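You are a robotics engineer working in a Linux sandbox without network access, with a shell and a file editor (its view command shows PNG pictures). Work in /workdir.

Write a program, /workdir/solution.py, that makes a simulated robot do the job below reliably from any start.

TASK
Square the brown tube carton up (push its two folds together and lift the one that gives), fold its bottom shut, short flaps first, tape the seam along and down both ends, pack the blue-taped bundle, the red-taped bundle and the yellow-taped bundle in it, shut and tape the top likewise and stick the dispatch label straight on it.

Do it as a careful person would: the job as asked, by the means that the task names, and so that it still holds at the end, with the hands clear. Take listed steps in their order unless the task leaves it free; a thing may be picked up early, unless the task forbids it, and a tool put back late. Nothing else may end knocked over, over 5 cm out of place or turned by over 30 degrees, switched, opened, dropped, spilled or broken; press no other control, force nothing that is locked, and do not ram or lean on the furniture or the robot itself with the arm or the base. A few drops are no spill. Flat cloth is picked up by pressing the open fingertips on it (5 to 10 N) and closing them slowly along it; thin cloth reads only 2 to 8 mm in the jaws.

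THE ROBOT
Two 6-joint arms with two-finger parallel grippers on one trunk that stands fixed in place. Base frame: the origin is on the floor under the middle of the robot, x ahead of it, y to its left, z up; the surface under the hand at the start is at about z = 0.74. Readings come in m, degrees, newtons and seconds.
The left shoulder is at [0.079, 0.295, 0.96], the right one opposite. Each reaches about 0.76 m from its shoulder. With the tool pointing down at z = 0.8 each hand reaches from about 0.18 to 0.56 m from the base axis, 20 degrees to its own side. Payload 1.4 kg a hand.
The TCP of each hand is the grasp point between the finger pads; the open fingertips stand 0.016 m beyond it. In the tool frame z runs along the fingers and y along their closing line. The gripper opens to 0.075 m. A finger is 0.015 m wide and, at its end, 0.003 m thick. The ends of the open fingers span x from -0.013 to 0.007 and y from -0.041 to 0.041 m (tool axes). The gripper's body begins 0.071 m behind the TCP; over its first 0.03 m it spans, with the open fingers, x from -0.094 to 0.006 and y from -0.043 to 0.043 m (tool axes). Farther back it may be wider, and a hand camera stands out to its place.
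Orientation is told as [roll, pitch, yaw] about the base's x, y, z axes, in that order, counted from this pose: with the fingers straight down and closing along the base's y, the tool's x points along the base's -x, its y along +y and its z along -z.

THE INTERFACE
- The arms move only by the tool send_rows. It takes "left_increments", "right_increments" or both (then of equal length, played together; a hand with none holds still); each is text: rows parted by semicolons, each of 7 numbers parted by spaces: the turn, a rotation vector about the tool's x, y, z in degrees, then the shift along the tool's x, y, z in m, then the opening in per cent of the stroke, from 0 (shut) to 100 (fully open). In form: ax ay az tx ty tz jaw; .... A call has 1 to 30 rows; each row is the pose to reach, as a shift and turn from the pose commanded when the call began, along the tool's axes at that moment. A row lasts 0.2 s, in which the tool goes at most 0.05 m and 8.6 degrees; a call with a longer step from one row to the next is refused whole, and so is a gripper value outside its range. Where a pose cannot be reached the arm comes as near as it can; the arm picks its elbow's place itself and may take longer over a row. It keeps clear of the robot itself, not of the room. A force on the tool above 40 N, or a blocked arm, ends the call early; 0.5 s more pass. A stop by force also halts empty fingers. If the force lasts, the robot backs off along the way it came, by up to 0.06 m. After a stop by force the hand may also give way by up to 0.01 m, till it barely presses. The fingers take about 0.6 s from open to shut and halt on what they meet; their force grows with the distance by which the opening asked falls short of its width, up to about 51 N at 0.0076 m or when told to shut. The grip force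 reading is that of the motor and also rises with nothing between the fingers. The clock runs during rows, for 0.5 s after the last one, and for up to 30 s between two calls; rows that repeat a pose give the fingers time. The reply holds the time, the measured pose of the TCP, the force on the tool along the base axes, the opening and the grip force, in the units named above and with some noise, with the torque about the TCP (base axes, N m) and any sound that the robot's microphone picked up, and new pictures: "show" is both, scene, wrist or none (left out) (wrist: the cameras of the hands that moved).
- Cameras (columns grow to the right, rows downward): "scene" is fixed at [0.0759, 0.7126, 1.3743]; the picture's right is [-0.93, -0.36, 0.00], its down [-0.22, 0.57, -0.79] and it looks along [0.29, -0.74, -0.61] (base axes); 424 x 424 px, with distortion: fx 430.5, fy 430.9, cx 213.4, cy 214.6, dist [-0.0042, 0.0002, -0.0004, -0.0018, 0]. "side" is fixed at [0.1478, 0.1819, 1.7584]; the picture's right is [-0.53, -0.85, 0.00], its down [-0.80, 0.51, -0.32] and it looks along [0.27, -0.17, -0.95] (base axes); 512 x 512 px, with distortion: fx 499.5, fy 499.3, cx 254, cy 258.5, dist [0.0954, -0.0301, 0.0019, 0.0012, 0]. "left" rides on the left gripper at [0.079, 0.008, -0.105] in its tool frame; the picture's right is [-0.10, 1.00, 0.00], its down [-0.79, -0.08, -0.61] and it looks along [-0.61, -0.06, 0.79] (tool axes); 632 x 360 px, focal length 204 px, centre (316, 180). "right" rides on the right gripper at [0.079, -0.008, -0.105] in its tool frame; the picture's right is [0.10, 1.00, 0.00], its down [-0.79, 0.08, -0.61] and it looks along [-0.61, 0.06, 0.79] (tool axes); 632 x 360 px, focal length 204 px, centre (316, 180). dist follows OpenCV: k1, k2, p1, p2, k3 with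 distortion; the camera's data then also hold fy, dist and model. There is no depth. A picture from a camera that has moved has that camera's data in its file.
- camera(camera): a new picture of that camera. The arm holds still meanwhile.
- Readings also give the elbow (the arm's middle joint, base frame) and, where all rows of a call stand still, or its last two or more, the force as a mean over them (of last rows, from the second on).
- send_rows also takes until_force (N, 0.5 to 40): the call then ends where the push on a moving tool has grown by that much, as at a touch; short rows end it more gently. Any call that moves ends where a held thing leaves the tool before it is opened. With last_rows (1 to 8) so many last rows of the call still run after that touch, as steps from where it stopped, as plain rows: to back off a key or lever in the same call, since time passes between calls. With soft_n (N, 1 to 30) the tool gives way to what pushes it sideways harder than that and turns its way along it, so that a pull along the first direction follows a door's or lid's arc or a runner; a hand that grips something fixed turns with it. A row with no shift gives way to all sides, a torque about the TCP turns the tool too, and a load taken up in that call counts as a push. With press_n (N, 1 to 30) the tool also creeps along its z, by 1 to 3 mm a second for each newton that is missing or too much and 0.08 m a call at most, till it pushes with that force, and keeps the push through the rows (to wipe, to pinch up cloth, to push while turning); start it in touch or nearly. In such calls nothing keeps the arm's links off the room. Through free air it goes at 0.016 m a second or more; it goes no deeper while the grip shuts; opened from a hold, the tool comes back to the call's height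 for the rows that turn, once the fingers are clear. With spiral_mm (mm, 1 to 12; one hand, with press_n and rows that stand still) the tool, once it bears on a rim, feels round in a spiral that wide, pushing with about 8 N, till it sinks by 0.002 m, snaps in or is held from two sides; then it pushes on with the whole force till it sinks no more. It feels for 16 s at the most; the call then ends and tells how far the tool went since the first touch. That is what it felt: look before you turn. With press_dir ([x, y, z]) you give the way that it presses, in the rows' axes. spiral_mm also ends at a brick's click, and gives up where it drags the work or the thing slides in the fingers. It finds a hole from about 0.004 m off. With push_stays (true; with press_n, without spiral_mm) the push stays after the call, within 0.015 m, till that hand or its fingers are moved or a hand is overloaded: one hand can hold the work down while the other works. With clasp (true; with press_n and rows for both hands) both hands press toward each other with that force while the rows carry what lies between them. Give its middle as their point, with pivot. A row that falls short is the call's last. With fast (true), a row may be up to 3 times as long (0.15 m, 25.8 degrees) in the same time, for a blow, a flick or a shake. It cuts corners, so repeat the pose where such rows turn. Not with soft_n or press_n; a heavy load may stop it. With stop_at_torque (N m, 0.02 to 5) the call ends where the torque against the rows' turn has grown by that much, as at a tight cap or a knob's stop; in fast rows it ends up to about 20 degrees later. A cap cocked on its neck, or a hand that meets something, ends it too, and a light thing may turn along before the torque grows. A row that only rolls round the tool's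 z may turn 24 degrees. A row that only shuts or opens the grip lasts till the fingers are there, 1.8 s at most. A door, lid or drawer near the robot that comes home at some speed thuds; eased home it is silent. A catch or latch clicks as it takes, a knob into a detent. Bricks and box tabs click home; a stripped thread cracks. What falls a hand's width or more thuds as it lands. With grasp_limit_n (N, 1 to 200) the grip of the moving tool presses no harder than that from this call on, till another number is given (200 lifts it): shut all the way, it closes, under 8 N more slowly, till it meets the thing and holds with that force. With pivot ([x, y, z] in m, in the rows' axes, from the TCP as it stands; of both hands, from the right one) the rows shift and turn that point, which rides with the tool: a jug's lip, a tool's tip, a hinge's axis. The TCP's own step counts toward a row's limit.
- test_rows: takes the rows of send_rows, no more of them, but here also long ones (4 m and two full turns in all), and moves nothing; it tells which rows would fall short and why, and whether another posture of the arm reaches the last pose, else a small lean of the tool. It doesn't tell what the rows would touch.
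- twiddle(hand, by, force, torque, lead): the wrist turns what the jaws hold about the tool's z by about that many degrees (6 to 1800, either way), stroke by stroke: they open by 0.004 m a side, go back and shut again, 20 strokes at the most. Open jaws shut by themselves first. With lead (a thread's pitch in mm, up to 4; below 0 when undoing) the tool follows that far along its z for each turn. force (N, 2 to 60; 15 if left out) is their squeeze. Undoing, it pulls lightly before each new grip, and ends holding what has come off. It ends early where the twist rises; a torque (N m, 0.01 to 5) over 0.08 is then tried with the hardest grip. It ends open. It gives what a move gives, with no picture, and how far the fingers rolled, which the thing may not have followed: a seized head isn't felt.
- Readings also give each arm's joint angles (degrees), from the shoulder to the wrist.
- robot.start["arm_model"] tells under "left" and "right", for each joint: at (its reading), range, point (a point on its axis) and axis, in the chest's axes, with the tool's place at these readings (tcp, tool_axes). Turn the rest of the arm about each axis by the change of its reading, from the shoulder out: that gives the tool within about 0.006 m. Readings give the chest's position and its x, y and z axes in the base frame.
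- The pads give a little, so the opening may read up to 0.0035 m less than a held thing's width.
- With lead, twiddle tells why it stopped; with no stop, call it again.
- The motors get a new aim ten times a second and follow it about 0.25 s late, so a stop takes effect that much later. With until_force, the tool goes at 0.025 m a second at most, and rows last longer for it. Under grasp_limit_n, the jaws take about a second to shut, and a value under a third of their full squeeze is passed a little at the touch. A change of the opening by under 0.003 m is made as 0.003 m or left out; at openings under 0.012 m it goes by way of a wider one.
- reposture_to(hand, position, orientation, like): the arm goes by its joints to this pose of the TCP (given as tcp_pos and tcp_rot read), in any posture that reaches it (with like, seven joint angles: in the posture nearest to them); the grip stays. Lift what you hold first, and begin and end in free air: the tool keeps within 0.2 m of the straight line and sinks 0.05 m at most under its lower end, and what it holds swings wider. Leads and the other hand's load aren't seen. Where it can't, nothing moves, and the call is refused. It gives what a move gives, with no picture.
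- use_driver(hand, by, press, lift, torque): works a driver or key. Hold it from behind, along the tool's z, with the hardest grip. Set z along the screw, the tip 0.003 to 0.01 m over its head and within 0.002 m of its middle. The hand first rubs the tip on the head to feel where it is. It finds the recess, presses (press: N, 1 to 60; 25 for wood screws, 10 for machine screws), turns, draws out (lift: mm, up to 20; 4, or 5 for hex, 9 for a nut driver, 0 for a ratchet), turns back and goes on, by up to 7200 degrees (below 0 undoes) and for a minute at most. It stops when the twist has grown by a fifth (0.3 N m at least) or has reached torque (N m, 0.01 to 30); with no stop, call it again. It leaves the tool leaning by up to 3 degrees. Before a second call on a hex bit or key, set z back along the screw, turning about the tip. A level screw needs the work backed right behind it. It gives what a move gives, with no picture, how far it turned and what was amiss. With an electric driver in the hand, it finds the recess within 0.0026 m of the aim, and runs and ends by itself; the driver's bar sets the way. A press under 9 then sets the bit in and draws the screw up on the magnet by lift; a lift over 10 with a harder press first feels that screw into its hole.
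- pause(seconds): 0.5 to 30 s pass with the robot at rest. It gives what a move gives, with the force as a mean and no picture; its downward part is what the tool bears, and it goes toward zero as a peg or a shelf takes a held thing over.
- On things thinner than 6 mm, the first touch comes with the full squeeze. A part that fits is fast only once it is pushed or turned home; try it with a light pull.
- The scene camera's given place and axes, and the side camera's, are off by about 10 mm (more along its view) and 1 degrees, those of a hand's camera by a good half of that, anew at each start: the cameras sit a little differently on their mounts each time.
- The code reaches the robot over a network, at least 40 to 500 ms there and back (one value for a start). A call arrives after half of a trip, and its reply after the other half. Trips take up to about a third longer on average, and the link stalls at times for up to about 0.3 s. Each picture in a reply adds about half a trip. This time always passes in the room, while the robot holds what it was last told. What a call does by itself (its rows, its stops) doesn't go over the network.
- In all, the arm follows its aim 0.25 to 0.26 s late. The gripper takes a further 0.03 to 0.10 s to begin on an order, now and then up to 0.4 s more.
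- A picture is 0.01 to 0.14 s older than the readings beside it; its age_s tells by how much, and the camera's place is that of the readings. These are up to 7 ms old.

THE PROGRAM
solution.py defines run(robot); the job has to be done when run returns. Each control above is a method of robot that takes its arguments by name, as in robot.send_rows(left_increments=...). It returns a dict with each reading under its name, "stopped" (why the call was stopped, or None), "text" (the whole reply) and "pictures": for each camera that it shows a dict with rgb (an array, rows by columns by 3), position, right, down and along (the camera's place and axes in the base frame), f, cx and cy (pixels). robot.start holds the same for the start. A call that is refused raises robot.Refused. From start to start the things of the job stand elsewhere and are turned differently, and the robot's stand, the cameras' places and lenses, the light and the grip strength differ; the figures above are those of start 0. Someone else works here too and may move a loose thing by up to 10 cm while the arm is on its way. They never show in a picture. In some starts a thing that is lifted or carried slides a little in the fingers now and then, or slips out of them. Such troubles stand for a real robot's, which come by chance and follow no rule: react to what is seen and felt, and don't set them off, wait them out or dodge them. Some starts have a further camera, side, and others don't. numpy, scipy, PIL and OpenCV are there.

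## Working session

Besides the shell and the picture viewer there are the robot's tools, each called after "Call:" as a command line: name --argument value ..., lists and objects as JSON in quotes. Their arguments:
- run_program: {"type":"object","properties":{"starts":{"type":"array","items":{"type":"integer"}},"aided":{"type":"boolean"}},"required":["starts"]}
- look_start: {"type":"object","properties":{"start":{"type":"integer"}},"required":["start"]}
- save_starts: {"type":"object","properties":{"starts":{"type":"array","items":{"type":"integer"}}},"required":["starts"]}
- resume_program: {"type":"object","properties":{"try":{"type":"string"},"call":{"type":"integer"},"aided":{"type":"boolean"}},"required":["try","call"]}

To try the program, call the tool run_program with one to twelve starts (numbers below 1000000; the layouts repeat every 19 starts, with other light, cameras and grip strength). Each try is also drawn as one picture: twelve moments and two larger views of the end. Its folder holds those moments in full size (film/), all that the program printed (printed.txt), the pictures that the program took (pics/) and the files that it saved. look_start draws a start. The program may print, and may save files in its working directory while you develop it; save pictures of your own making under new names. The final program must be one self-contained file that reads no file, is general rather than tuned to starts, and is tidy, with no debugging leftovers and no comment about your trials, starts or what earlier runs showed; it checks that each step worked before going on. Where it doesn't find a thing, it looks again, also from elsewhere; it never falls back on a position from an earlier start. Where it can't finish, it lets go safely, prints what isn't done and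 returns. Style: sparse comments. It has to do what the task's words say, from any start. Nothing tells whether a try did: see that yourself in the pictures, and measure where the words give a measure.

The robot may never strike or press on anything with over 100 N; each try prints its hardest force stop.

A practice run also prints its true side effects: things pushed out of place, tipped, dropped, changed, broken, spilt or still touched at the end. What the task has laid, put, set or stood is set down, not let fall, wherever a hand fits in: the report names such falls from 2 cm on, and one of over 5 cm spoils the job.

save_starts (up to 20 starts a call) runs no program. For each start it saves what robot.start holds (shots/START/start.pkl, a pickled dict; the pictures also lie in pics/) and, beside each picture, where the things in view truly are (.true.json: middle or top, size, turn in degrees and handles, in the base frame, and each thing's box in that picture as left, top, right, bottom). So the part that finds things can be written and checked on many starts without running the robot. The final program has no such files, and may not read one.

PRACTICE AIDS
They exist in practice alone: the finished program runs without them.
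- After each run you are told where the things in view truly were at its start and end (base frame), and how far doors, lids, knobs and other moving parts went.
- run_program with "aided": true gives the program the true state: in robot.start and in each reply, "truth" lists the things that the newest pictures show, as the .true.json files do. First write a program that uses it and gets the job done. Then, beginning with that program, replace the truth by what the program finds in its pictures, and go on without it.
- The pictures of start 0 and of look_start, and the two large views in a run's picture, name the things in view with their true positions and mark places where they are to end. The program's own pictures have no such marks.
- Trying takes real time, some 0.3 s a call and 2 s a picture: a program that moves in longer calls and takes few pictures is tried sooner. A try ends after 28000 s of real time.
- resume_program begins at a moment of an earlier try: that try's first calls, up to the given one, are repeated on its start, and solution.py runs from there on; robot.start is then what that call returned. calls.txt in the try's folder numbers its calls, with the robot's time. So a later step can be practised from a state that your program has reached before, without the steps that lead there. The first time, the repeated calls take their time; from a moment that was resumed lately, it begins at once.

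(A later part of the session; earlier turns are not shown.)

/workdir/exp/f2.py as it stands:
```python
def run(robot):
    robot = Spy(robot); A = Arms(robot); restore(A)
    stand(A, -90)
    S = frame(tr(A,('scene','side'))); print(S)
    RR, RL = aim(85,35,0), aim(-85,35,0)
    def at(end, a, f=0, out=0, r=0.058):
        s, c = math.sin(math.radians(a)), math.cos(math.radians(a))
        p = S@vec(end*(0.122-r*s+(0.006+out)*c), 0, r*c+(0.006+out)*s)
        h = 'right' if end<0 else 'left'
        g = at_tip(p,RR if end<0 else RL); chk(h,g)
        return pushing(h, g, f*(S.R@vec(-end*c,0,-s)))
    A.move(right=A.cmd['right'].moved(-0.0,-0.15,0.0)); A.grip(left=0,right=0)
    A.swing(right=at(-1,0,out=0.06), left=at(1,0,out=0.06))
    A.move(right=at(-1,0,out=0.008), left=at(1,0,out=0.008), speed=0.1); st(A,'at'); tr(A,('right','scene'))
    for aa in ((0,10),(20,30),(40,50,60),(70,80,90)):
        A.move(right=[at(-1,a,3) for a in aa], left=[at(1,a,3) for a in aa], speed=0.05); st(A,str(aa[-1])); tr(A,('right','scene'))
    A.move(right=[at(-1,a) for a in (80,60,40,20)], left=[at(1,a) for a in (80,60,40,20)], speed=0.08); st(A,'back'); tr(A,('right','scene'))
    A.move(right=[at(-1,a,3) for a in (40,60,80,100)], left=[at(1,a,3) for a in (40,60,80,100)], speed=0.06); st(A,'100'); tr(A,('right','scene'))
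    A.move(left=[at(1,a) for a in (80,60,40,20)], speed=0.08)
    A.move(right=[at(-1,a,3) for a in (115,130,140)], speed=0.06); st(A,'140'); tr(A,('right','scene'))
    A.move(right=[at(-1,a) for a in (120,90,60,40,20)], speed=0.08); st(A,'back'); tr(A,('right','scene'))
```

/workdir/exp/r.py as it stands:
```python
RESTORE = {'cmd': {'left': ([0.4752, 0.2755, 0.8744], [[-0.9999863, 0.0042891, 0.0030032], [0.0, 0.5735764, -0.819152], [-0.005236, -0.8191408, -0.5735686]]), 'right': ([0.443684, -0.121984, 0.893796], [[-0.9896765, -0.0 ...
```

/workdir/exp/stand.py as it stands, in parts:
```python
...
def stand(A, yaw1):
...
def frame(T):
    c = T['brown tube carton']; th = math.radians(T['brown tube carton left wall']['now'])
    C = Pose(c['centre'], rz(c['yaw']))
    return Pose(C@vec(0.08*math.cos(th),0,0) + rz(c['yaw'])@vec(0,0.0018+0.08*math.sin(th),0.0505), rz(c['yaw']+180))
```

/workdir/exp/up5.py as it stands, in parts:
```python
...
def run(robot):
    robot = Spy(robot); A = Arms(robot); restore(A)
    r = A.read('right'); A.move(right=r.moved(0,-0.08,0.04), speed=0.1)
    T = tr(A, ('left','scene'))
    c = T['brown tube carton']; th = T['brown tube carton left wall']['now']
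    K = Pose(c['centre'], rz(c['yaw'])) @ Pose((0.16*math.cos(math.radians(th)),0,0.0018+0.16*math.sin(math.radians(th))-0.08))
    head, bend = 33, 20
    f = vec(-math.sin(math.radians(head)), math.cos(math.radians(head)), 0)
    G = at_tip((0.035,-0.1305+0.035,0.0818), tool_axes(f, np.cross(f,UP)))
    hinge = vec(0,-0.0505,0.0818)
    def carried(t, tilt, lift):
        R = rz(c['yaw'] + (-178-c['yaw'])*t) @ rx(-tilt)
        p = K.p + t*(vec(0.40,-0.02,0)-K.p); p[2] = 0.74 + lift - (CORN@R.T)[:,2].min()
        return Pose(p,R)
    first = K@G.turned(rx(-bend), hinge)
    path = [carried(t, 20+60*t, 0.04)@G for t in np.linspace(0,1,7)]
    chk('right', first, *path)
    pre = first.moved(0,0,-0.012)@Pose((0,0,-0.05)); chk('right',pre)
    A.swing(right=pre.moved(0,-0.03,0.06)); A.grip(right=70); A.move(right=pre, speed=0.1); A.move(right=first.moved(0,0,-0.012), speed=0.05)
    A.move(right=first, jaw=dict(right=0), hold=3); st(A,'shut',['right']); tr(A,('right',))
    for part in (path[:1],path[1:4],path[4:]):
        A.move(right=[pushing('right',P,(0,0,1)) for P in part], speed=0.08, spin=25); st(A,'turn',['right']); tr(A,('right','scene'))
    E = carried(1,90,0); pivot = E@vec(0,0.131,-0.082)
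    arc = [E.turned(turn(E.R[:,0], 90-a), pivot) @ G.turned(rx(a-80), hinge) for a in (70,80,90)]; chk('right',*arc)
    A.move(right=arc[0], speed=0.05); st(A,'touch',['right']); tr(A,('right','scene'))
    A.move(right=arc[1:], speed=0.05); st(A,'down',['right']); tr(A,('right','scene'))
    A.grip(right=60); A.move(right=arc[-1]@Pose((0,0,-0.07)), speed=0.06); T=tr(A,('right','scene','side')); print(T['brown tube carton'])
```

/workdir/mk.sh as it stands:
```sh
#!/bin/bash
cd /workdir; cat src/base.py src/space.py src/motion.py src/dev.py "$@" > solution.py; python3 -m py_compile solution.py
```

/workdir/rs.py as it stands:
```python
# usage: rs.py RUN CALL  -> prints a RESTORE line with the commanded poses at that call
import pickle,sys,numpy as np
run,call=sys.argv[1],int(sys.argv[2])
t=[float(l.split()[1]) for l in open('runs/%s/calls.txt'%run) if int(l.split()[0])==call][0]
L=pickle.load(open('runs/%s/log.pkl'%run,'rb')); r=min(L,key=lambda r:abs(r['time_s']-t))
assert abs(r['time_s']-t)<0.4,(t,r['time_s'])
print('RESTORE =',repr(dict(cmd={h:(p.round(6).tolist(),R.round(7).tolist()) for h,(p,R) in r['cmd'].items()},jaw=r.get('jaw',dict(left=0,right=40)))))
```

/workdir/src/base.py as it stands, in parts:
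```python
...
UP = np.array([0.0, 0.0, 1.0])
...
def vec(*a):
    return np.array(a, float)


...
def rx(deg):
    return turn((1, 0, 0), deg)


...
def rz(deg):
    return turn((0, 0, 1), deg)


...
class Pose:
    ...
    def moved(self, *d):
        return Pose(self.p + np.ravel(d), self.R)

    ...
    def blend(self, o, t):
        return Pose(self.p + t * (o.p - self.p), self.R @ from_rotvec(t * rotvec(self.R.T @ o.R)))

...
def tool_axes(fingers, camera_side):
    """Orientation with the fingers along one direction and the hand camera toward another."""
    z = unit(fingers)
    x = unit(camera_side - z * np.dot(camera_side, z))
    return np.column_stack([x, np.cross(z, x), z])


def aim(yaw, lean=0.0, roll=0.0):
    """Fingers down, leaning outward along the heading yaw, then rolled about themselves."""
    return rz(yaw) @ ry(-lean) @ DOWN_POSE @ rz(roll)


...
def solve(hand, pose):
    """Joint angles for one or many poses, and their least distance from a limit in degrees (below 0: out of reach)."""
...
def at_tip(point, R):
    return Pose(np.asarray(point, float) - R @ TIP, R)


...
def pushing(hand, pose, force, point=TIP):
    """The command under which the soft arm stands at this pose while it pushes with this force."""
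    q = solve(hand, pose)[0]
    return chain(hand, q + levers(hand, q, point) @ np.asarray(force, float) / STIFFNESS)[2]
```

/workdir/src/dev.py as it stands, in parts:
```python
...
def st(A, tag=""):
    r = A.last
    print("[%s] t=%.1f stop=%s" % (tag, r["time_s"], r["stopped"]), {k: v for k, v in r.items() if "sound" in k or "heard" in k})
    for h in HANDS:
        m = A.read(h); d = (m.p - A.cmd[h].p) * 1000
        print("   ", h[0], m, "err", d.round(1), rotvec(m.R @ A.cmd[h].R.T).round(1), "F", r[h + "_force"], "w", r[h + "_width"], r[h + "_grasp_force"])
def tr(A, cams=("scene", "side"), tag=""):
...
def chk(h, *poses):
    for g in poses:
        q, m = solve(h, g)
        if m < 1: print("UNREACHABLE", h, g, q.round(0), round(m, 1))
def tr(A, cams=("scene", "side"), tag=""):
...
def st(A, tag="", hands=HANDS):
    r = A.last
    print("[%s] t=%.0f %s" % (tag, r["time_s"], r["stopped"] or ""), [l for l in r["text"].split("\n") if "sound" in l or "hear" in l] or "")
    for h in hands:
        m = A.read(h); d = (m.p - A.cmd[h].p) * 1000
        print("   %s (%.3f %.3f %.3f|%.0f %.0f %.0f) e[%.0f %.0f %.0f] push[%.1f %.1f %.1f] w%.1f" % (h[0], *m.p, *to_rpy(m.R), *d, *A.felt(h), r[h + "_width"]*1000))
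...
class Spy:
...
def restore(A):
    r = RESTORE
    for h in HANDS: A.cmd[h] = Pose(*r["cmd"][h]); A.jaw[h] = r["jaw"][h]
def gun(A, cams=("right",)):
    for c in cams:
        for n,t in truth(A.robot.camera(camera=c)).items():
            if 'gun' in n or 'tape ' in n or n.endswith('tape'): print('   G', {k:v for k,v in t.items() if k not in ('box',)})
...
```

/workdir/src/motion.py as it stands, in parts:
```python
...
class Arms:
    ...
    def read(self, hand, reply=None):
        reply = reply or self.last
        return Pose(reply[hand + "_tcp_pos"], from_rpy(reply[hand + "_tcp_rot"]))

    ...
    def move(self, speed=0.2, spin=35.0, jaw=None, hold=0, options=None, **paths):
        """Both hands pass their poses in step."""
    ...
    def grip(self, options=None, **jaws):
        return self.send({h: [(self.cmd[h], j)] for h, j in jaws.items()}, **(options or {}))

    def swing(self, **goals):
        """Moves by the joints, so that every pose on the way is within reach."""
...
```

Call:
resume_program --try "036_start5" --call 81 --aided true

```text
start 5: the program ran to its end; ended at 193 s after 48 calls; force stops 0; side effects: tube carton back bottom is still touched; picture: runs/046_start5/film.png
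truly, at the start (base frame, m): brown tube carton middle [0.46, -0.09, 0.742], turned -90.0 degrees; blue-taped bundle middle [0.435, 0.068, 0.758], turned 86.0 degrees; brown tube carton inside top [0.415, -0.09, 0.823], turned -90.0 degrees; red-taped bundle middle [0.426, 0.141, 0.758], turned -94.0 degrees; yellow-taped bundle middle [0.574, 0.281, 0.758], turned -51.0 degrees; dispatch label middle [0.685, -0.3, 0.815], turned -90.0 degrees; brown tube carton front bottom flap middle [0.369, -0.09, 0.742], turned to 0.0 degrees (shut 90.0, open 0.0); brown tube carton left bottom flap middle [0.373, -0.05, 0.748], turned to 0.0 degrees (shut 90.0, open 0.0); brown tube carton back bottom flap middle [0.369, -0.25, 0.751], turned to 0.0 degrees (shut 90.0, open 0.0); brown tube carton left wall middle [0.46, -0.05, 0.748], turned to 2.0 degrees (shut 90.0, open 0.0); brown tube carton back wall middle [0.46, -0.25, 0.751], turned to 178.0 degrees (shut 90.0, open 0.0); brown tube carton front top flap middle [0.551, -0.09, 0.742], turned to 0.0 degrees (shut 90.0, open 0.0); brown tube carton left top flap middle [0.547, -0.05, 0.748], turned to 0.0 degrees (shut 90.0, open 0.0); brown tube carton back top flap middle [0.551, -0.25, 0.751], turned to 0.0 degrees (shut 90.0, open 0.0); leaflet middle [0.0, 0.799, 0.873], turned 0.0 degrees
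truly, at the end (base frame, m): brown tube carton middle [0.34, 0.001, 0.871], turned -21.0 degrees; blue-taped bundle middle [0.37, 0.31, 0.758], turned 90.0 degrees; brown tube carton inside top [0.37, 0.077, 0.916], turned -21.0 degrees; red-taped bundle middle [0.368, 0.38, 0.758], turned -90.0 degrees; yellow-taped bundle middle [0.58, 0.308, 0.758], turned -66.0 degrees; dispatch label middle [0.685, -0.3, 0.815], turned -90.0 degrees; brown tube carton left bottom flap middle [0.299, 0.085, 0.959], turned to -1.3 degrees (shut 90.0, open 0.0); brown tube carton front bottom flap middle [0.341, 0.002, 0.963], turned to 1.4 degrees (shut 90.0, open 0.0); brown tube carton back bottom flap middle [0.484, 0.076, 0.963], turned to 1.5 degrees (shut 90.0, open 0.0); brown tube carton left wall middle [0.299, 0.084, 0.871], turned to 48.2 degrees (shut 90.0, open 0.0); brown tube carton back wall middle [0.484, 0.077, 0.871], turned to 131.8 degrees (shut 90.0, open 0.0); brown tube carton right bottom flap middle [0.525, -0.006, 0.959], turned to -0.5 degrees (shut 90.0, open 0.0); brown tube carton right wall middle [0.525, -0.006, 0.871], turned to 48.2 degrees (shut 90.0, open 0.0); brown tube carton left top flap middle [0.299, 0.084, 0.784], turned to 0.1 degrees (shut 90.0, open 0.0); brown tube carton front top flap middle [0.34, 0.001, 0.78], turned to -0.6 degrees (shut 90.0, open 0.0); brown tube carton back top flap middle [0.484, 0.077, 0.78], turned to 0.9 degrees (shut 90.0, open 0.0)
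truly, parts that move: brown tube carton front bottom flap turns from 90 (shut) to 0 (open) degrees: 0 at the start, -4.6 to 3.5 on the way, 1.4 at the end; brown tube carton left bottom flap turns from 90 (shut) to 0 (open) degrees: 0 at the start, -1.8 to 9.1 on the way, -1.3 at the end; brown tube carton back bottom flap turns from 90 (shut) to 0 (open) degrees: 0 at the start, -12.5 to 7.9 on the way, 1.5 at the end; brown tube carton left wall turns from 90 (shut) to 0 (open) degrees: 2 at the start, 2 to 91.1 on the way, 48.2 at the end; brown tube carton back wall turns from 90 (shut) to 0 (open) degrees: 178 at the start, 88.9 to 178 on the way, 131.8 at the end; brown tube carton front top flap turns from 90 (shut) to 0 (open) degrees: 0 at the start, -1.3 to 1.3 on the way, -0.6 at the end; brown tube carton left top flap turns from 90 (shut) to 0 (open) degrees: 0 at the start, 0 to 0.1 on the way, 0.1 at the end; brown tube carton back top flap turns from 90 (shut) to 0 (open) degrees: 0 at the start, -1 to 1.6 on the way, 0.9 at the end
0.0175 0.9215 | 180.0 -0.0 -91.0)
[at] t=169  
   l (0.384 0.165 0.991|-0 -35 -85) e[0 1 -1] push[0.3 -0.1 -0.7] w0.0
   r (0.378 -0.131 0.992|0 -35 85) e[-1 -2 0] push[0.3 0.1 -0.5] w0.0
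   T  ([0.302, 0.031, 0.871], -91.0, 90) [0.384, 0.03, 0.916] kb=1 kw=99 fb=0 ft=0 lb=1 lt=0 lw=81 rb=1 rt=0 rw=81
[10] t=171  
   l (0.384 0.143 0.993|0 -36 -85) e[2 9 -1] push[-0.2 -1.9 -0.5] w0.0
   r (0.376 -0.109 0.991|1 -36 85) e[-4 -10 -4] push[0.2 1.3 0.7] w0.0
   T  ([0.302, 0.029, 0.871], -90.0, 90) [0.384, 0.029, 0.916] kb=1 kw=99 fb=0 ft=0 lb=9 lt=0 lw=81 rb=9 rt=0 rw=81
[30] t=173  
   l (0.383 0.123 0.988|0 -36 -86) e[2 6 3] push[-0.0 -1.8 -1.4] w0.0
   r (0.375 -0.087 0.985|1 -35 85) e[-3 -5 -1] push[0.1 0.9 0.6] w0.0
   T  ([0.316, 0.03, 0.872], -62.0, 90) [0.388, 0.068, 0.916] kb=-2 kw=130 fb=-2 ft=0 lb=5 lt=0 lw=50 rb=4 rt=0 rw=50
[60] t=175  
   l (0.382 0.105 0.970|0 -35 -85) e[3 5 9] push[0.1 -2.1 -3.5] w0.0
   r (0.386 -0.069 0.977|-2 -36 86) e[9 -3 15] push[0.1 3.0 -5.6] w0.0
   T  ([0.32, 0.044, 0.871], -59.0, 90) [0.39, 0.087, 0.916] kb=-3 kw=146 fb=-5 ft=-1 lb=7 lt=0 lw=34 rb=6 rt=0 rw=34
[90] t=178  
   l (0.382 0.099 0.937|-0 -34 -84) e[5 1 7] push[0.1 -1.2 -3.2] w0.0
   r (0.379 -0.066 0.934|1 -33 84) e[3 -2 6] push[0.2 1.4 -2.8] w0.0
   T  ([0.311, 0.051, 0.871], -49.0, 90) [0.373, 0.104, 0.916] kb=-2 kt=-1 kw=159 fb=-2 lb=3 lt=0 lw=21 rb=3 rt=0 rw=21
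[back] t=181  
   l (0.383 0.137 0.986|-1 -34 -84) e[-1 1 -4] push[-0.4 0.6 2.2] w0.0
   r (0.379 -0.100 0.987|1 -35 84) e[-1 1 -3] push[-0.2 -0.6 1.6] w0.0
   T  ([0.302, 0.031, 0.873], -45.0, 89) [0.359, 0.088, 0.919] kb=-0 kt=-1 kw=134 fb=-0 ft=-0 lb=1 lt=0 lw=46 rb=1 rt=0 rw=46
[100] t=184  
   l (0.384 0.097 0.933|0 -34 -84) e[7 -3 14] push[0.4 -1.5 -5.5] w0.0
   r (0.379 -0.063 0.930|1 -34 84) e[4 3 12] push[0.7 1.4 -4.7] w0.0
   T  ([0.307, 0.025, 0.871], -35.0, 90) [0.354, 0.092, 0.916] kb=2 kt=-1 kw=155 fb=4 ft=-0 lb=-2 lt=0 lw=25 rb=-0 rt=0 rw=25
[140] t=189  
   l (0.384 0.136 0.987|-0 -35 -85) e[0 -0 -4] push[-0.5 0.6 1.9] w0.0
   r (0.375 -0.087 0.883|2 -31 83) e[0 1 1] push[0.5 0.4 -1.5] w0.0
   T  ([0.331, 0.001, 0.871], -27.0, 90) [0.368, 0.074, 0.916] kb=1 kt=2 kw=130 fb=2 ft=-1 lb=-1 lw=50 rb=-0 rt=-0 rw=50
[back] t=192  
   l (0.384 0.136 0.987|-0 -35 -85) e[0 -0 -3] push[-0.5 0.6 1.8] w0.0
   r (0.379 -0.101 0.986|0 -35 85) e[-1 0 -4] push[-0.5 -0.8 2.2] w0.0
   T  ([0.34, 0.001, 0.871], -21.0, 90) [0.37, 0.077, 0.916] kb=2 kt=1 kw=132 fb=1 ft=-1 lb=-1 lt=0 lw=48 rb=-0 rw=48
```

```bash
cd /workdir; sed -n 82,112p runs/046_start5/calls.txt | tr '\n' ';'
```

```text
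82 133.7 s send_rows;83 134.0 s camera;84 134.3 s camera;85 139.4 s send_rows;86 140.7 s send_rows;87 142.2 s send_rows;88 143.9 s send_rows;89 145.5 s send_rows;90 147.6 s send_rows;91 149.9 s send_rows;92 152.5 s send_rows;93 154.7 s send_rows;94 157.5 s send_rows;95 158.6 s send_rows;96 160.5 s send_rows;97 160.8 s camera;98 161.2 s camera;99 162.8 s send_rows;100 164.2 s send_rows;101 167.3 s send_rows;102 168.7 s send_rows;103 168.9 s camera;104 169.2 s camera;105 170.8 s send_rows;106 171.1 s camera;107 171.4 s camera;108 172.6 s send_rows;109 172.8 s camera;110 173.2 s camera;111 175.0 s send_rows;112 175.2 s camera;
```

```bash
cd /workdir; python3 rs.py 046_start5 101 > exp/r.py; python3 - <<'E'
s=open('exp/f2.py').read()
s=s.replace("    stand(A, -90)\n","").replace("    RR, RL = aim(85,35,0), aim(-85,35,0)\n","").replace("g = at_tip(p,RR if end<0 else RL)","g = at_tip(p,aim(-end*85,np.interp(a,(0,30,90),(58,52,35))))")
s=s.replace("    A.move(right=A.cmd['right'].moved(-0.0,-0.15,0.0)); A.grip(left=0,right=0)\n","").replace("0.006+out","0.002+out").replace("r=0.058","r=0.055")
s=s.replace("((0,10),(20,30),(40,50,60),(70,80,90))","((0,),(10,),(20,),(30,),(45,),(60,),(75,90))").replace("tr(A,('right','scene'))","tr(A,('right',))")
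open('exp/f2.py','w').write(s)
E
./mk.sh exp/r.py exp/stand.py exp/f2.py
```

```text
(no output)
```

Call:
resume_program --try "046_start5" --call 101 --aided true

```text
start 5: the program ran to its end; ended at 195 s after 28 calls; force stops 0; side effects: none; picture: runs/047_start5/film.png
truly, at the start (base frame, m): brown tube carton middle [0.46, -0.09, 0.742], turned -90.0 degrees; blue-taped bundle middle [0.435, 0.068, 0.758], turned 86.0 degrees; brown tube carton inside top [0.415, -0.09, 0.823], turned -90.0 degrees; red-taped bundle middle [0.426, 0.141, 0.758], turned -94.0 degrees; yellow-taped bundle middle [0.574, 0.281, 0.758], turned -51.0 degrees; dispatch label middle [0.685, -0.3, 0.815], turned -90.0 degrees; brown tube carton front bottom flap middle [0.369, -0.09, 0.742], turned to 0.0 degrees (shut 90.0, open 0.0); brown tube carton left bottom flap middle [0.373, -0.05, 0.748], turned to 0.0 degrees (shut 90.0, open 0.0); brown tube carton back bottom flap middle [0.369, -0.25, 0.751], turned to 0.0 degrees (shut 90.0, open 0.0); brown tube carton left wall middle [0.46, -0.05, 0.748], turned to 2.0 degrees (shut 90.0, open 0.0); brown tube carton back wall middle [0.46, -0.25, 0.751], turned to 178.0 degrees (shut 90.0, open 0.0); brown tube carton front top flap middle [0.551, -0.09, 0.742], turned to 0.0 degrees (shut 90.0, open 0.0); brown tube carton left top flap middle [0.547, -0.05, 0.748], turned to 0.0 degrees (shut 90.0, open 0.0); brown tube carton back top flap middle [0.551, -0.25, 0.751], turned to 0.0 degrees (shut 90.0, open 0.0); leaflet middle [0.0, 0.799, 0.873], turned 0.0 degrees
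truly, at the end (base frame, m): brown tube carton middle [0.365, -0.003, 0.871], turned -41.0 degrees; blue-taped bundle middle [0.37, 0.31, 0.758], turned 90.0 degrees; brown tube carton inside top [0.419, 0.059, 0.916], turned -41.0 degrees; red-taped bundle middle [0.368, 0.38, 0.758], turned -90.0 degrees; yellow-taped bundle middle [0.58, 0.308, 0.758], turned -66.0 degrees; dispatch label middle [0.685, -0.3, 0.815], turned -90.0 degrees; brown tube carton left bottom flap middle [0.353, 0.098, 0.959], turned to -0.4 degrees (shut 90.0, open 0.0); brown tube carton front bottom flap middle [0.366, -0.002, 0.963], turned to 1.4 degrees (shut 90.0, open 0.0); brown tube carton left wall middle [0.353, 0.098, 0.871], turned to 54.4 degrees (shut 90.0, open 0.0); brown tube carton right bottom flap middle [0.535, -0.062, 0.959], turned to 1.2 degrees (shut 90.0, open 0.0); brown tube carton back bottom flap middle [0.523, 0.038, 0.963], turned to -0.3 degrees (shut 90.0, open 0.0); brown tube carton right wall middle [0.536, -0.063, 0.871], turned to 54.4 degrees (shut 90.0, open 0.0); brown tube carton left top flap middle [0.353, 0.098, 0.784], turned to 0.1 degrees (shut 90.0, open 0.0); brown tube carton back wall middle [0.523, 0.037, 0.871], turned to 125.6 degrees (shut 90.0, open 0.0); brown tube carton front top flap middle [0.365, -0.004, 0.78], turned to -1.0 degrees (shut 90.0, open 0.0); brown tube carton back top flap middle [0.523, 0.037, 0.78], turned to 1.5 degrees (shut 90.0, open 0.0)
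truly, parts that move: brown tube carton front bottom flap turns from 90 (shut) to 0 (open) degrees: 0 at the start, -1.5 to 1.5 on the way, 1.4 at the end; brown tube carton left bottom flap turns from 90 (shut) to 0 (open) degrees: 0 at the start, -0.4 to 8.5 on the way, -0.4 at the end; brown tube carton back bottom flap turns from 90 (shut) to 0 (open) degrees: 0 at the start, -12.5 to 7.9 on the way, -0.3 at the end; brown tube carton left wall turns from 90 (shut) to 0 (open) degrees: 2 at the start, 2 to 91.1 on the way, 54.4 at the end; brown tube carton back wall turns from 90 (shut) to 0 (open) degrees: 178 at the start, 88.9 to 178 on the way, 125.6 at the end; brown tube carton front top flap turns from 90 (shut) to 0 (open) degrees: 0 at the start, -1.9 to 1.3 on the way, -1 at the end; brown tube carton left top flap turns from 90 (shut) to 0 (open) degrees: 0 at the start, 0 to 0.1 on the way, 0.1 at the end; brown tube carton back top flap turns from 90 (shut) to 0 (open) degrees: 0 at the start, -1.1 to 1.5 on the way, 1.5 at the end
7 fb=0 lb=7 lt=0 lw=73 rb=7 rt=0 rw=73
[20] t=175  
   l (0.379 0.133 0.981|-1 -55 -85) e[-0 3 -2] push[-0.4 -0.3 0.2] w0.0
   r (0.375 -0.097 0.981|1 -55 85) e[-2 -2 -1] push[-0.1 0.1 0.4] w0.0
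   T  ([0.298, 0.03, 0.871], -66.0, 90) [0.372, 0.063, 0.916] kb=-0 kw=124 fb=-1 ft=0 lb=5 lt=0 lw=56 rb=4 rt=0 rw=56
[30] t=176  
   l (0.379 0.125 0.977|-1 -53 -85) e[-0 4 -0] push[-0.0 -1.0 -0.4] w0.0
   r (0.374 -0.090 0.975|2 -52 84) e[-2 -3 -2] push[-0.0 0.2 0.2] w0.0
   T  ([0.299, 0.03, 0.871], -60.0, 90) [0.37, 0.071, 0.916] kb=-1 kw=131 fb=-1 ft=0 lb=4 lt=0 lw=49 rb=4 rt=0 rw=49
[45] t=178  
   l (0.378 0.115 0.965|-2 -48 -84) e[-0 4 -2] push[-0.1 -0.5 -0.2] w0.0
   r (0.372 -0.080 0.964|2 -48 84) e[-4 -3 -3] push[-0.5 -1.0 1.7] w0.0
   T  ([0.3, 0.029, 0.871], -54.0, 90) [0.366, 0.077, 0.916] kb=-1 kw=137 fb=-1 ft=0 lb=3 lt=0 lw=43 rb=2 rt=0 rw=43
[60] t=179  
   l (0.379 0.108 0.954|-1 -43 -84) e[1 4 0] push[-0.1 -0.8 -0.4] w0.0
   r (0.378 -0.071 0.957|1 -43 84) e[2 -2 3] push[-0.3 0.5 -0.7] w0.0
   T  ([0.3, 0.032, 0.871], -50.0, 90) [0.363, 0.085, 0.916] kb=-1 kw=143 fb=-1 ft=-0 lb=3 lt=0 lw=37 rb=3 rt=0 rw=37
[90] t=181  
   l (0.380 0.103 0.934|-1 -34 -84) e[2 3 8] push[0.6 -1.5 -3.9] w0.0
   r (0.383 -0.067 0.934|-0 -34 84) e[8 -1 9] push[-0.3 1.1 -3.3] w0.0
   T  ([0.304, 0.039, 0.871], -44.0, 90) None kb=-2 kt=-1 kw=155 fb=-2 ft=-2 lb=3 lt=0 lw=25 rb=3 rt=0 rw=25
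[back] t=184  
   l (0.385 0.135 0.981|0 -54 -85) e[2 -2 -1] push[-0.7 1.0 1.3] w0.0
   r (0.381 -0.102 0.981|-0 -54 85) e[1 -0 -0] push[-0.1 0.3 0.1] w0.0
   T  ([0.319, -0.017, 0.871], -40.0, 90) [0.371, 0.046, 0.916] kb=-0 kw=127 fb=-1 ft=-1 lb=1 lt=0 lw=53 rb=1 rt=0 rw=53
[100] t=187  
   l (0.383 0.103 0.927|-1 -35 -84) e[5 -0 12] push[1.0 -1.7 -6.3] w0.0
   r (0.380 -0.066 0.933|-0 -35 85) e[5 3 19] push[0.9 1.6 -6.5] w0.0
   T  ([0.348, -0.009, 0.871], -33.0, 90) [0.392, 0.06, 0.916] kb=-0 kw=141 fb=-0 ft=-2 lb=2 lt=0 lw=39 rb=1 rt=0 rw=39
[140] t=191  
   l (0.383 0.137 0.980|0 -54 -85) e[0 0 -1] push[-0.1 0.1 0.5] w0.0
   r (0.373 -0.089 0.887|1 -32 83) e[-2 4 5] push[0.4 -0.0 -1.1] w0.0
   T  ([0.364, -0.001, 0.871], -41.0, 90) [0.417, 0.061, 0.916] kb=-0 kw=127 fb=2 ft=-1 lb=-0 lt=0 lw=53 rb=1 rt=0 rw=53
[back] t=194  
   l (0.384 0.137 0.980|0 -54 -85) e[0 0 -1] push[-0.1 0.1 0.5] w0.0
   r (0.380 -0.100 0.981|-0 -54 85) e[0 1 -1] push[-0.8 -1.2 1.6] w0.0
   T  ([0.365, -0.003, 0.871], -41.0, 90) [0.419, 0.059, 0.916] kb=-0 kw=126 fb=1 ft=-1 lb=-0 lt=0 lw=54 rb=1 rt=0 rw=54
```

```bash
cd /workdir; head -24 runs/047_start5/printed.txt | cut -c1-220
```

```text
   T  ([0.302, 0.031, 0.871], -91.0, 90) [0.384, 0.03, 0.916] kb=1 kw=99 fb=0 ft=0 lb=1 lt=0 lw=81 rb=1 rt=0 rw=81
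(0.3827 0.0175 0.9215 | 180.0 -0.0 -91.0)
[at] t=171  
   l (0.384 0.164 0.984|-0 -58 -85) e[0 -0 0] push[0.3 -0.2 -0.4] w0.0
   r (0.379 -0.130 0.982|0 -58 85) e[0 -1 -1] push[0.1 0.3 -0.5] w0.0
   T  ([0.302, 0.031, 0.871], -91.0, 90) [0.384, 0.03, 0.916] kb=1 kw=99 fb=0 ft=0 lb=1 lt=0 lw=81 rb=1 rt=0 rw=81
[0] t=172  
   l (0.382 0.152 0.986|0 -59 -86) e[1 5 -2] push[-0.3 -1.3 -0.2] w0.0
   r (0.377 -0.116 0.986|0 -59 86) e[0 -4 -3] push[0.3 1.4 -0.4] w0.0
   T  ([0.301, 0.028, 0.871], -90.0, 90) [0.383, 0.028, 0.916] kb=1 kw=99 fb=0 ft=0 lb=4 lt=0 lw=81 rb=4 rt=0 rw=81
[10] t=174  
   l (0.383 0.146 0.983|0 -57 -85) e[2 7 -3] push[-0.4 -2.0 -0.8] w0.0
   r (0.375 -0.109 0.982|1 -57 84) e[-2 -6 -4] push[0.3 1.6 0.1] w0.0
   T  ([0.293, 0.029, 0.871], -82.0, 90) [0.374, 0.041, 0.916] kb=0 kt=0 kw=107 fb=0 lb=7 lt=0 lw=73 rb=7 rt=0 rw=73
[20] t=175  
   l (0.379 0.133 0.981|-1 -55 -85) e[-0 3 -2] push[-0.4 -0.3 0.2] w0.0
   r (0.375 -0.097 0.981|1 -55 85) e[-2 -2 -1] push[-0.1 0.1 0.4] w0.0
   T  ([0.298, 0.03, 0.871], -66.0, 90) [0.372, 0.063, 0.916] kb=-0 kw=124 fb=-1 ft=0 lb=5 lt=0 lw=56 rb=4 rt=0 rw=56
[30] t=176  
   l (0.379 0.125 0.977|-1 -53 -85) e[-0 4 -0] push[-0.0 -1.0 -0.4] w0.0
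   r (0.374 -0.090 0.975|2 -52 84) e[-2 -3 -2] push[-0.0 0.2 0.2] w0.0
   T  ([0.299, 0.03, 0.871], -60.0, 90) [0.37, 0.071, 0.916] kb=-1 kw=131 fb=-1 ft=0 lb=4 lt=0 lw=49 rb=4 rt=0 rw=49
[45] t=178  
   l (0.378 0.115 0.965|-2 -48 -84) e[-0 4 -2] push[-0.1 -0.5 -0.2] w0.0
```

```bash
cd /workdir
cat > exp/f3.py <<'E'

def run(robot):
    robot = Spy(robot); A = Arms(robot); restore(A)
    S = frame(tr(A,('scene','side'))); print(S)
    def at(end, a, f=0, up=0, lean=72):
        s, c = math.sin(math.radians(a)), math.cos(math.radians(a))
        p = S@vec(end*(0.122-0.074*s), 0, 0.074*c+up)
        h = 'left' if end<0 else 'right'
        R = aim(end*88, lean); P = vec(0.007,0,-0.012)
        g = Pose(p-R@P, R); chk(h,g)
        return pushing(h, g, f*R[:,0], P)
    def face(end, a, f=0, r=0.05, lean=72):
        s, c = math.sin(math.radians(a)), math.cos(math.radians(a))
        p = S@vec(end*(0.122-r*s+0.004*c), 0, r*c+0.004*s)
        h = 'left' if end<0 else 'right'
        g = at_tip(p, aim(end*88, lean)); chk(h,g)
        return pushing(h, g, f*(S.R@vec(-end*c,0,-s)))
    A.move(right=A.cmd['right'].moved(0,-0.15,0.03), left=A.cmd['left'].moved(0,0,0.08))
    A.swing(left=at(-1,0,up=0.09).moved(0,0.15,0.03)); A.move(left=[at(-1,0,up=0.09),at(-1,0,up=0.01)], speed=0.1); st(A,'at',['left']); tr(A,('left','side'))
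    for a,f in ((0,3),(10,5),(20,6),(35,7),(50,7),(65,7),(80,7)):
        A.move(left=at(-1,a,f), speed=0.04); st(A,str(a),['left']); tr(A,('side',))
    A.move(left=[at(-1,a) for a in (60,40,20)]+[at(-1,10,up=0.02)], speed=0.08); tr(A,('side',))
E
./mk.sh exp/r.py exp/stand.py exp/f3.py
```

```text
(no output)
```

Call:
resume_program --try "046_start5" --call 101 --aided true

```text
start 5: the program ran to its end; ended at 191 s after 23 calls; force stops 0; side effects: none; picture: runs/048_start5/film.png
truly, at the start (base frame, m): brown tube carton middle [0.46, -0.09, 0.742], turned -90.0 degrees; blue-taped bundle middle [0.435, 0.068, 0.758], turned 86.0 degrees; brown tube carton inside top [0.415, -0.09, 0.823], turned -90.0 degrees; red-taped bundle middle [0.426, 0.141, 0.758], turned -94.0 degrees; yellow-taped bundle middle [0.574, 0.281, 0.758], turned -51.0 degrees; dispatch label middle [0.685, -0.3, 0.815], turned -90.0 degrees; brown tube carton front bottom flap middle [0.369, -0.09, 0.742], turned to 0.0 degrees (shut 90.0, open 0.0); brown tube carton left bottom flap middle [0.373, -0.05, 0.748], turned to 0.0 degrees (shut 90.0, open 0.0); brown tube carton back bottom flap middle [0.369, -0.25, 0.751], turned to 0.0 degrees (shut 90.0, open 0.0); brown tube carton left wall middle [0.46, -0.05, 0.748], turned to 2.0 degrees (shut 90.0, open 0.0); brown tube carton back wall middle [0.46, -0.25, 0.751], turned to 178.0 degrees (shut 90.0, open 0.0); brown tube carton front top flap middle [0.551, -0.09, 0.742], turned to 0.0 degrees (shut 90.0, open 0.0); brown tube carton left top flap middle [0.547, -0.05, 0.748], turned to 0.0 degrees (shut 90.0, open 0.0); brown tube carton back top flap middle [0.551, -0.25, 0.751], turned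 to 0.0 degrees (shut 90.0, open 0.0); leaflet middle [0.0, 0.799, 0.873], turned 0.0 degrees
truly, at the end (base frame, m): brown tube carton middle [0.307, 0.028, 0.871], turned -95.0 degrees; blue-taped bundle middle [0.37, 0.31, 0.758], turned 90.0 degrees; brown tube carton inside top [0.389, 0.021, 0.916], turned -95.0 degrees; red-taped bundle middle [0.368, 0.38, 0.758], turned -90.0 degrees; yellow-taped bundle middle [0.58, 0.308, 0.758], turned -66.0 degrees; dispatch label middle [0.685, -0.3, 0.815], turned -90.0 degrees; brown tube carton right bottom flap middle [0.382, -0.073, 0.944], turned to 50.3 degrees (shut 90.0, open 0.0); brown tube carton right wall middle [0.379, -0.104, 0.871], turned to 87.4 degrees (shut 90.0, open 0.0); brown tube carton back bottom flap middle [0.471, 0.007, 0.963], turned to -1.5 degrees (shut 90.0, open 0.0); brown tube carton front bottom flap middle [0.307, 0.028, 0.963], turned to 0.2 degrees (shut 90.0, open 0.0); brown tube carton back wall middle [0.47, 0.007, 0.871], turned to 92.6 degrees (shut 90.0, open 0.0); brown tube carton right top flap middle [0.378, -0.104, 0.784], turned to 0.0 degrees (shut 90.0, open 0.0); brown tube carton left bottom flap middle [0.399, 0.138, 0.959], turned to 0.9 degrees (shut 90.0, open 0.0); brown tube carton back top flap middle [0.47, 0.007, 0.78], turned to 0.1 degrees (shut 90.0, open 0.0); brown tube carton front top flap middle [0.308, 0.028, 0.78], turned to 1.2 degrees (shut 90.0, open 0.0); brown tube carton left wall middle [0.399, 0.139, 0.871], turned to 87.4 degrees (shut 90.0, open 0.0)
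truly, parts that move: brown tube carton front bottom flap turns from 90 (shut) to 0 (open) degrees: 0 at the start, 0 to 0.2 on the way, 0.2 at the end; brown tube carton left bottom flap turns from 90 (shut) to 0 (open) degrees: 0 at the start, 0 to 0.9 on the way, 0.9 at the end; brown tube carton back bottom flap turns from 90 (shut) to 0 (open) degrees: 0 at the start, -5 to 0.9 on the way, -1.5 at the end; brown tube carton left wall turns from 90 (shut) to 0 (open) degrees: 2 at the start, 2 to 87.6 on the way, 87.4 at the end; brown tube carton back wall turns from 90 (shut) to 0 (open) degrees: 178 at the start, 92.4 to 178 on the way, 92.6 at the end; brown tube carton front top flap turns from 90 (shut) to 0 (open) degrees: 0 at the start, 0 to 1.2 on the way, 1.2 at the end; brown tube carton left top flap turns from 90 (shut) to 0 (open) degrees: 0 at the start, 0 to 0.1 on the way, 0.1 at the end; brown tube carton back top flap turns from 90 (shut) to 0 (open) degrees: 0 at the start, 0 to 0.5 on the way, 0.1 at the end
   T  ([0.302, 0.031, 0.871], -91.0, 90) [0.384, 0.03, 0.916] kb=1 kw=99 fb=0 ft=0 lb=1 lt=0 lw=81 rb=1 rt=0 rw=81
(0.3827 0.0175 0.9215 | 180.0 -0.0 -91.0)
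   <3 send_rows> left hand out of reach, approached as far as the arm can: row 4 (row 4: joint 4 at its end (1 is at the shoulder); short by 0.007 m and 0.0 degrees) | right hand out of reach, approached as far as the arm can: row 4 (row 4: joint 4 at its end (1 is at the shoulder); short by 0.028 m and 0.0 degrees)
[at] t=175  
   l (0.380 -0.117 1.010|1 -72 -89) e[-1 1 2] push[0.4 -1.2 -0.0] w0.0
   T  ([0.302, 0.031, 0.871], -91.0, 90) [0.384, 0.03, 0.916] kb=1 kt=0 kw=99 fb=0 ft=0 lb=1 lw=81 rb=1 rt=0 rw=81
[0] t=177  
   l (0.379 -0.116 1.000|-1 -71 -87) e[1 -6 24] push[0.2 -0.4 -2.2] w0.0
   T  ([0.302, 0.031, 0.871], -91.0, 90) [0.384, 0.03, 0.916] kb=1 kt=0 kw=99 fb=0 ft=0 lb=1 lw=81 rb=0 rt=0 rw=81
[10] t=179  
   l (0.382 -0.106 0.999|2 -72 -90) e[7 -14 39] push[-0.2 1.7 -4.3] w0.0
   T  ([0.302, 0.031, 0.871], -91.0, 90) [0.384, 0.03, 0.916] kb=1 kt=0 kw=99 fb=0 ft=0 lb=1 lw=81 rb=6 rt=0 rw=81
[20] t=181  
   l (0.384 -0.095 0.996|5 -72 -93) e[10 -18 45] push[-1.0 3.8 -4.9] w0.0
   T  ([0.302, 0.031, 0.871], -91.0, 90) [0.384, 0.03, 0.916] kb=0 kt=0 kw=99 fb=0 ft=0 lb=1 lw=81 rb=14 rt=0 rw=81
[35] t=182  
   l (0.387 -0.076 0.989|5 -72 -92) e[15 -19 52] push[-0.6 1.8 -6.4] w0.0
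   T  ([0.302, 0.031, 0.871], -91.0, 90) [0.384, 0.03, 0.916] kb=-2 kt=0 kw=99 fb=0 ft=0 lb=1 lw=81 rb=28 rt=0 rw=81
[50] t=184  
   l (0.389 -0.060 0.977|6 -72 -93) e[18 -17 50] push[-0.6 0.7 -6.9] w0.0
   T  ([0.303, 0.031, 0.871], -91.0, 90) [0.384, 0.03, 0.916] kb=-5 kt=0 kw=98 fb=0 ft=-0 lb=1 lw=82 rb=43 rt=0 rw=82
[65] t=186  
   l (0.385 -0.043 0.946|-1 -70 -85) e[14 -10 34] push[-1.2 0.4 -4.5] w0.0
   T  ([0.307, 0.028, 0.871], -95.0, 90) [0.389, 0.021, 0.916] kb=-2 kt=0 kw=93 fb=0 ft=1 lb=1 lw=87 rb=70 rt=0 rw=87
[80] t=188  
   l (0.380 -0.036 0.923|-7 -69 -80) e[10 -10 28] push[-0.0 -0.4 -4.1] w0.0
   T  ([0.307, 0.027, 0.871], -95.0, 90) [0.389, 0.021, 0.916] kb=-2 kt=0 kw=92 fb=0 ft=1 lb=1 lw=88 rb=98 rt=0 rw=88
   T  ([0.307, 0.028, 0.871], -95.0, 90) [0.389, 0.021, 0.916] kb=-2 kt=0 kw=93 fb=0 ft=1 lb=1 lw=87 rb=50 rt=0 rw=87
```

```bash
cd /workdir
tail -3 runs/048_start5/calls.txt; N=$(grep send_rows runs/048_start5/calls.txt | tail -1 | cut -d' ' -f1); echo $N; python3 rs.py 048_start5 $N > exp/r.py
cat > exp/f4.py <<'E'

def run(robot):
    robot = Spy(robot); A = Arms(robot); restore(A)
    S = frame(tr(A,('scene','side'))); print(S)
    def at(end, a, f=0, up=0, lean=72):
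        s, c = math.sin(math.radians(a)), math.cos(math.radians(a))
        p = S@vec(end*(0.122-0.074*s), 0, 0.074*c+up)
        h = 'left' if end<0 else 'right'
        R = aim(end*85, lean); P = vec(0.007,0,-0.012)
        g = Pose(p-R@P, R); chk(h,g)
        return pushing(h, g, f*R[:,0], P)
    def face(end, a, f=0, r=0.058, lean=60):
        s, c = math.sin(math.radians(a)), math.cos(math.radians(a))
        p = S@vec(end*(0.122-r*s+0.006*c), 0, r*c+0.006*s)
        h = 'left' if end<0 else 'right'
        g = at_tip(p, aim(end*85, lean)); chk(h,g)
        return pushing(h, g, f*(S.R@vec(-end*c,0,-s)))
    A.move(left=at(-1,10,up=0.09)); A.swing(left=Pose((0.33,0.3,1.0),aim(0,10)))
    A.swing(right=at(1,0,up=0.09).moved(0,-0.12,0.02)); A.move(right=[at(1,0,up=0.09),at(1,0,up=0.01)], speed=0.1)
    A.move(right=[at(1,a,f) for a,f in ((0,3),(10,5),(20,6),(35,7),(50,6),(65,5))], speed=0.05); st(A,'65',['right']); tr(A,('side',))
    for a in (90,110,125,140):
        A.move(right=face(1,a,5,lean=np.interp(a,(90,125),(60,45))), speed=0.05); st(A,str(a),['right']); tr(A,('side',))
    A.move(right=[face(1,110,lean=50),face(1,80),at(1,40),at(1,10,up=0.09)], speed=0.1); T = tr(A,('side',)); S = frame(T)
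    # yaw by the back flap
    c = T['brown tube carton']; K = Pose(S.p-vec(0,0,0.0505), rz(c['yaw'])@rx(-90)); head=33
    f = vec(-math.sin(math.radians(head)), math.cos(math.radians(head)), 0)
    G = at_tip((0.035,-0.1305+0.03,0.0818), tool_axes(f, np.cross(f,UP)))
    E = Pose((0.42,-0.03,K.p[2]), rz(-180)@rx(-90))
    for k in (K,E): print(solve('right',k@G))
    A.grip(right=50); A.move(right=[(K@G).moved(0,0,0.06)], speed=0.12); A.move(right=K@G, speed=0.06); A.grip(right=0); st(A,'pinch',['right']); tr(A,('side',))
    A.move(right=[pushing('right',(K.blend(E,t)@G).moved(0,0,0.02),(0,0,1)) for t in np.linspace(0,1,7)]+[E@G], speed=0.08, spin=25); st(A,'yawed',['right']); tr(A,('side',))
    A.grip(right=50); A.move(right=(E@G).moved(0,0,0.05), speed=0.08); A.move(right=(E@G).moved(0,-0.15,0.05)); A.swing(right=Pose((0.33,-0.42,1.0),aim(-10,10))); tr(A,('side','scene')); gun(A)
E
./mk.sh exp/r.py exp/stand.py exp/f4.py
```

```text
122 187.8 s camera
123 190.8 s send_rows
124 191.1 s camera
123
```

Call:
resume_program --try "048_start5" --call 123 --aided true

```text
start 5: the program ran to its end; ended at 235 s after 32 calls; force stops 0; side effects: none; picture: runs/049_start5/film.png
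truly, at the start (base frame, m): brown tube carton middle [0.46, -0.09, 0.742], turned -90.0 degrees; blue-taped bundle middle [0.435, 0.068, 0.758], turned 86.0 degrees; brown tube carton inside top [0.415, -0.09, 0.823], turned -90.0 degrees; red-taped bundle middle [0.426, 0.141, 0.758], turned -94.0 degrees; yellow-taped bundle middle [0.574, 0.281, 0.758], turned -51.0 degrees; dispatch label middle [0.685, -0.3, 0.815], turned -90.0 degrees; brown tube carton front bottom flap middle [0.369, -0.09, 0.742], turned to 0.0 degrees (shut 90.0, open 0.0); brown tube carton left bottom flap middle [0.373, -0.05, 0.748], turned to 0.0 degrees (shut 90.0, open 0.0); brown tube carton back bottom flap middle [0.369, -0.25, 0.751], turned to 0.0 degrees (shut 90.0, open 0.0); brown tube carton left wall middle [0.46, -0.05, 0.748], turned to 2.0 degrees (shut 90.0, open 0.0); brown tube carton back wall middle [0.46, -0.25, 0.751], turned to 178.0 degrees (shut 90.0, open 0.0); brown tube carton front top flap middle [0.551, -0.09, 0.742], turned to 0.0 degrees (shut 90.0, open 0.0); brown tube carton left top flap middle [0.547, -0.05, 0.748], turned to 0.0 degrees (shut 90.0, open 0.0); brown tube carton back top flap middle [0.551, -0.25, 0.751], turned to 0.0 degrees (shut 90.0, open 0.0); leaflet middle [0.0, 0.799, 0.873], turned 0.0 degrees
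truly, at the end (base frame, m): brown tube carton middle [0.424, 0.048, 0.871], turned 179.0 degrees; blue-taped bundle middle [0.37, 0.31, 0.758], turned 90.0 degrees; brown tube carton inside top [0.422, -0.033, 0.916], turned 179.0 degrees; red-taped bundle middle [0.368, 0.38, 0.758], turned -90.0 degrees; yellow-taped bundle middle [0.58, 0.308, 0.758], turned -66.0 degrees; dispatch label middle [0.685, -0.3, 0.815], turned -90.0 degrees; brown tube carton front bottom flap middle [0.424, 0.049, 0.963], turned to -0.4 degrees (shut 90.0, open 0.0); blue tape gun middle [0.493, -0.498, 0.769], turned 5.0 degrees; brown tube carton back bottom flap middle [0.412, -0.116, 0.963], turned to -1.2 degrees (shut 90.0, open 0.0); brown tube carton right bottom flap middle [0.322, -0.032, 0.95], turned to 38.8 degrees (shut 90.0, open 0.0); brown tube carton back wall middle [0.412, -0.115, 0.871], turned to 92.7 degrees (shut 90.0, open 0.0); brown tube carton front top flap middle [0.424, 0.048, 0.78], turned to 0.3 degrees (shut 90.0, open 0.0); brown tube carton right wall middle [0.296, -0.03, 0.871], turned to 87.3 degrees (shut 90.0, open 0.0); brown tube carton left bottom flap middle [0.502, -0.034, 0.932], turned to 69.6 degrees (shut 90.0, open 0.0); brown tube carton back top flap middle [0.412, -0.114, 0.78], turned to 1.1 degrees (shut 90.0, open 0.0); brown tube carton left wall middle [0.54, -0.036, 0.871], turned to 87.3 degrees (shut 90.0, open 0.0)
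truly, parts that move: brown tube carton front bottom flap turns from 90 (shut) to 0 (open) degrees: 0 at the start, -0.4 to 0.2 on the way, -0.4 at the end; brown tube carton left bottom flap turns from 90 (shut) to 0 (open) degrees: 0 at the start, -1 to 127.1 on the way, 69.6 at the end; brown tube carton back bottom flap turns from 90 (shut) to 0 (open) degrees: 0 at the start, -5 to 0.9 on the way, -1.2 at the end; brown tube carton left wall turns from 90 (shut) to 0 (open) degrees: 2 at the start, 2 to 87.6 on the way, 87.3 at the end; brown tube carton back wall turns from 90 (shut) to 0 (open) degrees: 178 at the start, 92.4 to 178 on the way, 92.7 at the end; brown tube carton front top flap turns from 90 (shut) to 0 (open) degrees: 0 at the start, -0.3 to 1.3 on the way, 0.3 at the end; brown tube carton left top flap turns from 90 (shut) to 0 (open) degrees: 0 at the start, 0 to 0.1 on the way, 0.1 at the end; brown tube carton back top flap turns from 90 (shut) to 0 (open) degrees: 0 at the start, 0 to 1.7 on the way, 1.1 at the end
   T  ([0.307, 0.028, 0.871], -95.0, 90) [0.389, 0.021, 0.916] kb=-2 kt=0 kw=93 fb=0 ft=1 lb=1 lw=87 rb=50 rt=0 rw=87
(0.3881 0.0173 0.9215 | 180.0 -0.0 -95.0)
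[65] t=206  
   r (0.396 0.085 0.967|-1 -73 86) e[11 14 47] push[0.5 0.9 -6.4] w0.0
   T  ([0.31, 0.033, 0.874], -94.0, 90) [0.392, 0.027, 0.919] kb=-2 kt=2 kw=93 fb=0 ft=-0 lb=60 lt=0 lw=87 rb=38 rw=87
[90] t=207  
   r (0.391 0.063 0.923|3 -59 82) e[10 11 22] push[-0.1 -0.4 -4.1] w0.0
   T  ([0.308, 0.029, 0.871], -95.0, 90) [0.39, 0.021, 0.916] kb=-1 kt=1 kw=92 fb=-0 ft=-0 lb=100 lt=0 lw=88 rb=37 rw=88
[110] t=209  
   r (0.389 0.069 0.908|2 -51 84) e[7 8 16] push[-0.0 0.2 -3.1] w0.0
   T  ([0.308, 0.029, 0.871], -95.0, 90) [0.389, 0.021, 0.916] kb=-1 kt=1 kw=92 fb=-0 ft=-0 lb=113 lt=0 lw=88 rb=39 rw=88
[125] t=210  
   r (0.390 0.076 0.898|1 -45 84) e[5 1 9] push[-0.0 0.5 -2.3] w0.0
   T  ([0.308, 0.029, 0.871], -95.0, 90) [0.389, 0.021, 0.916] kb=-1 kt=1 kw=92 fb=-0 ft=-0 lb=124 lt=0 lw=88 rb=39 rw=88
[140] t=212  
   r (0.393 0.093 0.894|-1 -47 86) e[5 1 10] push[0.1 1.5 -2.5] w0.0
   T  ([0.311, 0.044, 0.871], -95.0, 90) [0.392, 0.036, 0.916] kb=-1 kt=1 kw=92 fb=-0 ft=-0 lb=127 lt=0 lw=88 rb=39 rw=88
   T  ([0.309, 0.027, 0.871], -97.0, 90) [0.391, 0.017, 0.916] kb=-1 kt=1 kw=92 fb=-0 ft=-0 lb=70 lt=0 lw=88 rb=39 rw=88
(array([ 27.2511,  35.8557,  58.1365,  65.9304,  26.7557, -50.9274]), np.float64(17.103336383022278))
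(array([ 35.801 ,   3.3077, 102.9121,  46.0042, -18.5782,  31.1693]), np.float64(41.995776075924795))
[pinch] t=222  
   r (0.466 -0.040 0.981|0 -33 83) e[1 2 -3] push[-0.7 -1.0 1.7] w2.6
   T  ([0.308, 0.032, 0.871], -98.0, 90) [0.389, 0.021, 0.916] kb=-0 kt=1 kw=93 fb=-0 ft=0 lb=70 lw=87 rb=39 rt=0 rw=87
[yawed] t=228  
   r (0.373 -0.113 0.983|-1 -33 0) e[-2 -1 -1] push[0.4 0.3 -0.3] w2.6
   T  ([0.424, 0.05, 0.872], 179.0, 89) [0.422, -0.031, 0.917] kb=-1 kt=1 kw=93 fb=-0 ft=0 lb=70 lw=87 rb=39 rt=0 rw=87
   T  ([0.424, 0.048, 0.871], 179.0, 90) [0.422, -0.033, 0.916] kb=-1 kt=1 kw=93 fb=-0 ft=0 lb=70 rb=39 rt=0 rw=87
   G {'name': 'blue tape gun', 'centre': [0.493, -0.498, 0.769], 'size': [0.307, 0.125, 0.058], 'yaw': 5.0, 'tilt': 0, 'foot_top_z': [0.74, 0.798], 'handles': [[0.402, -0.523, 0.769]]}
```

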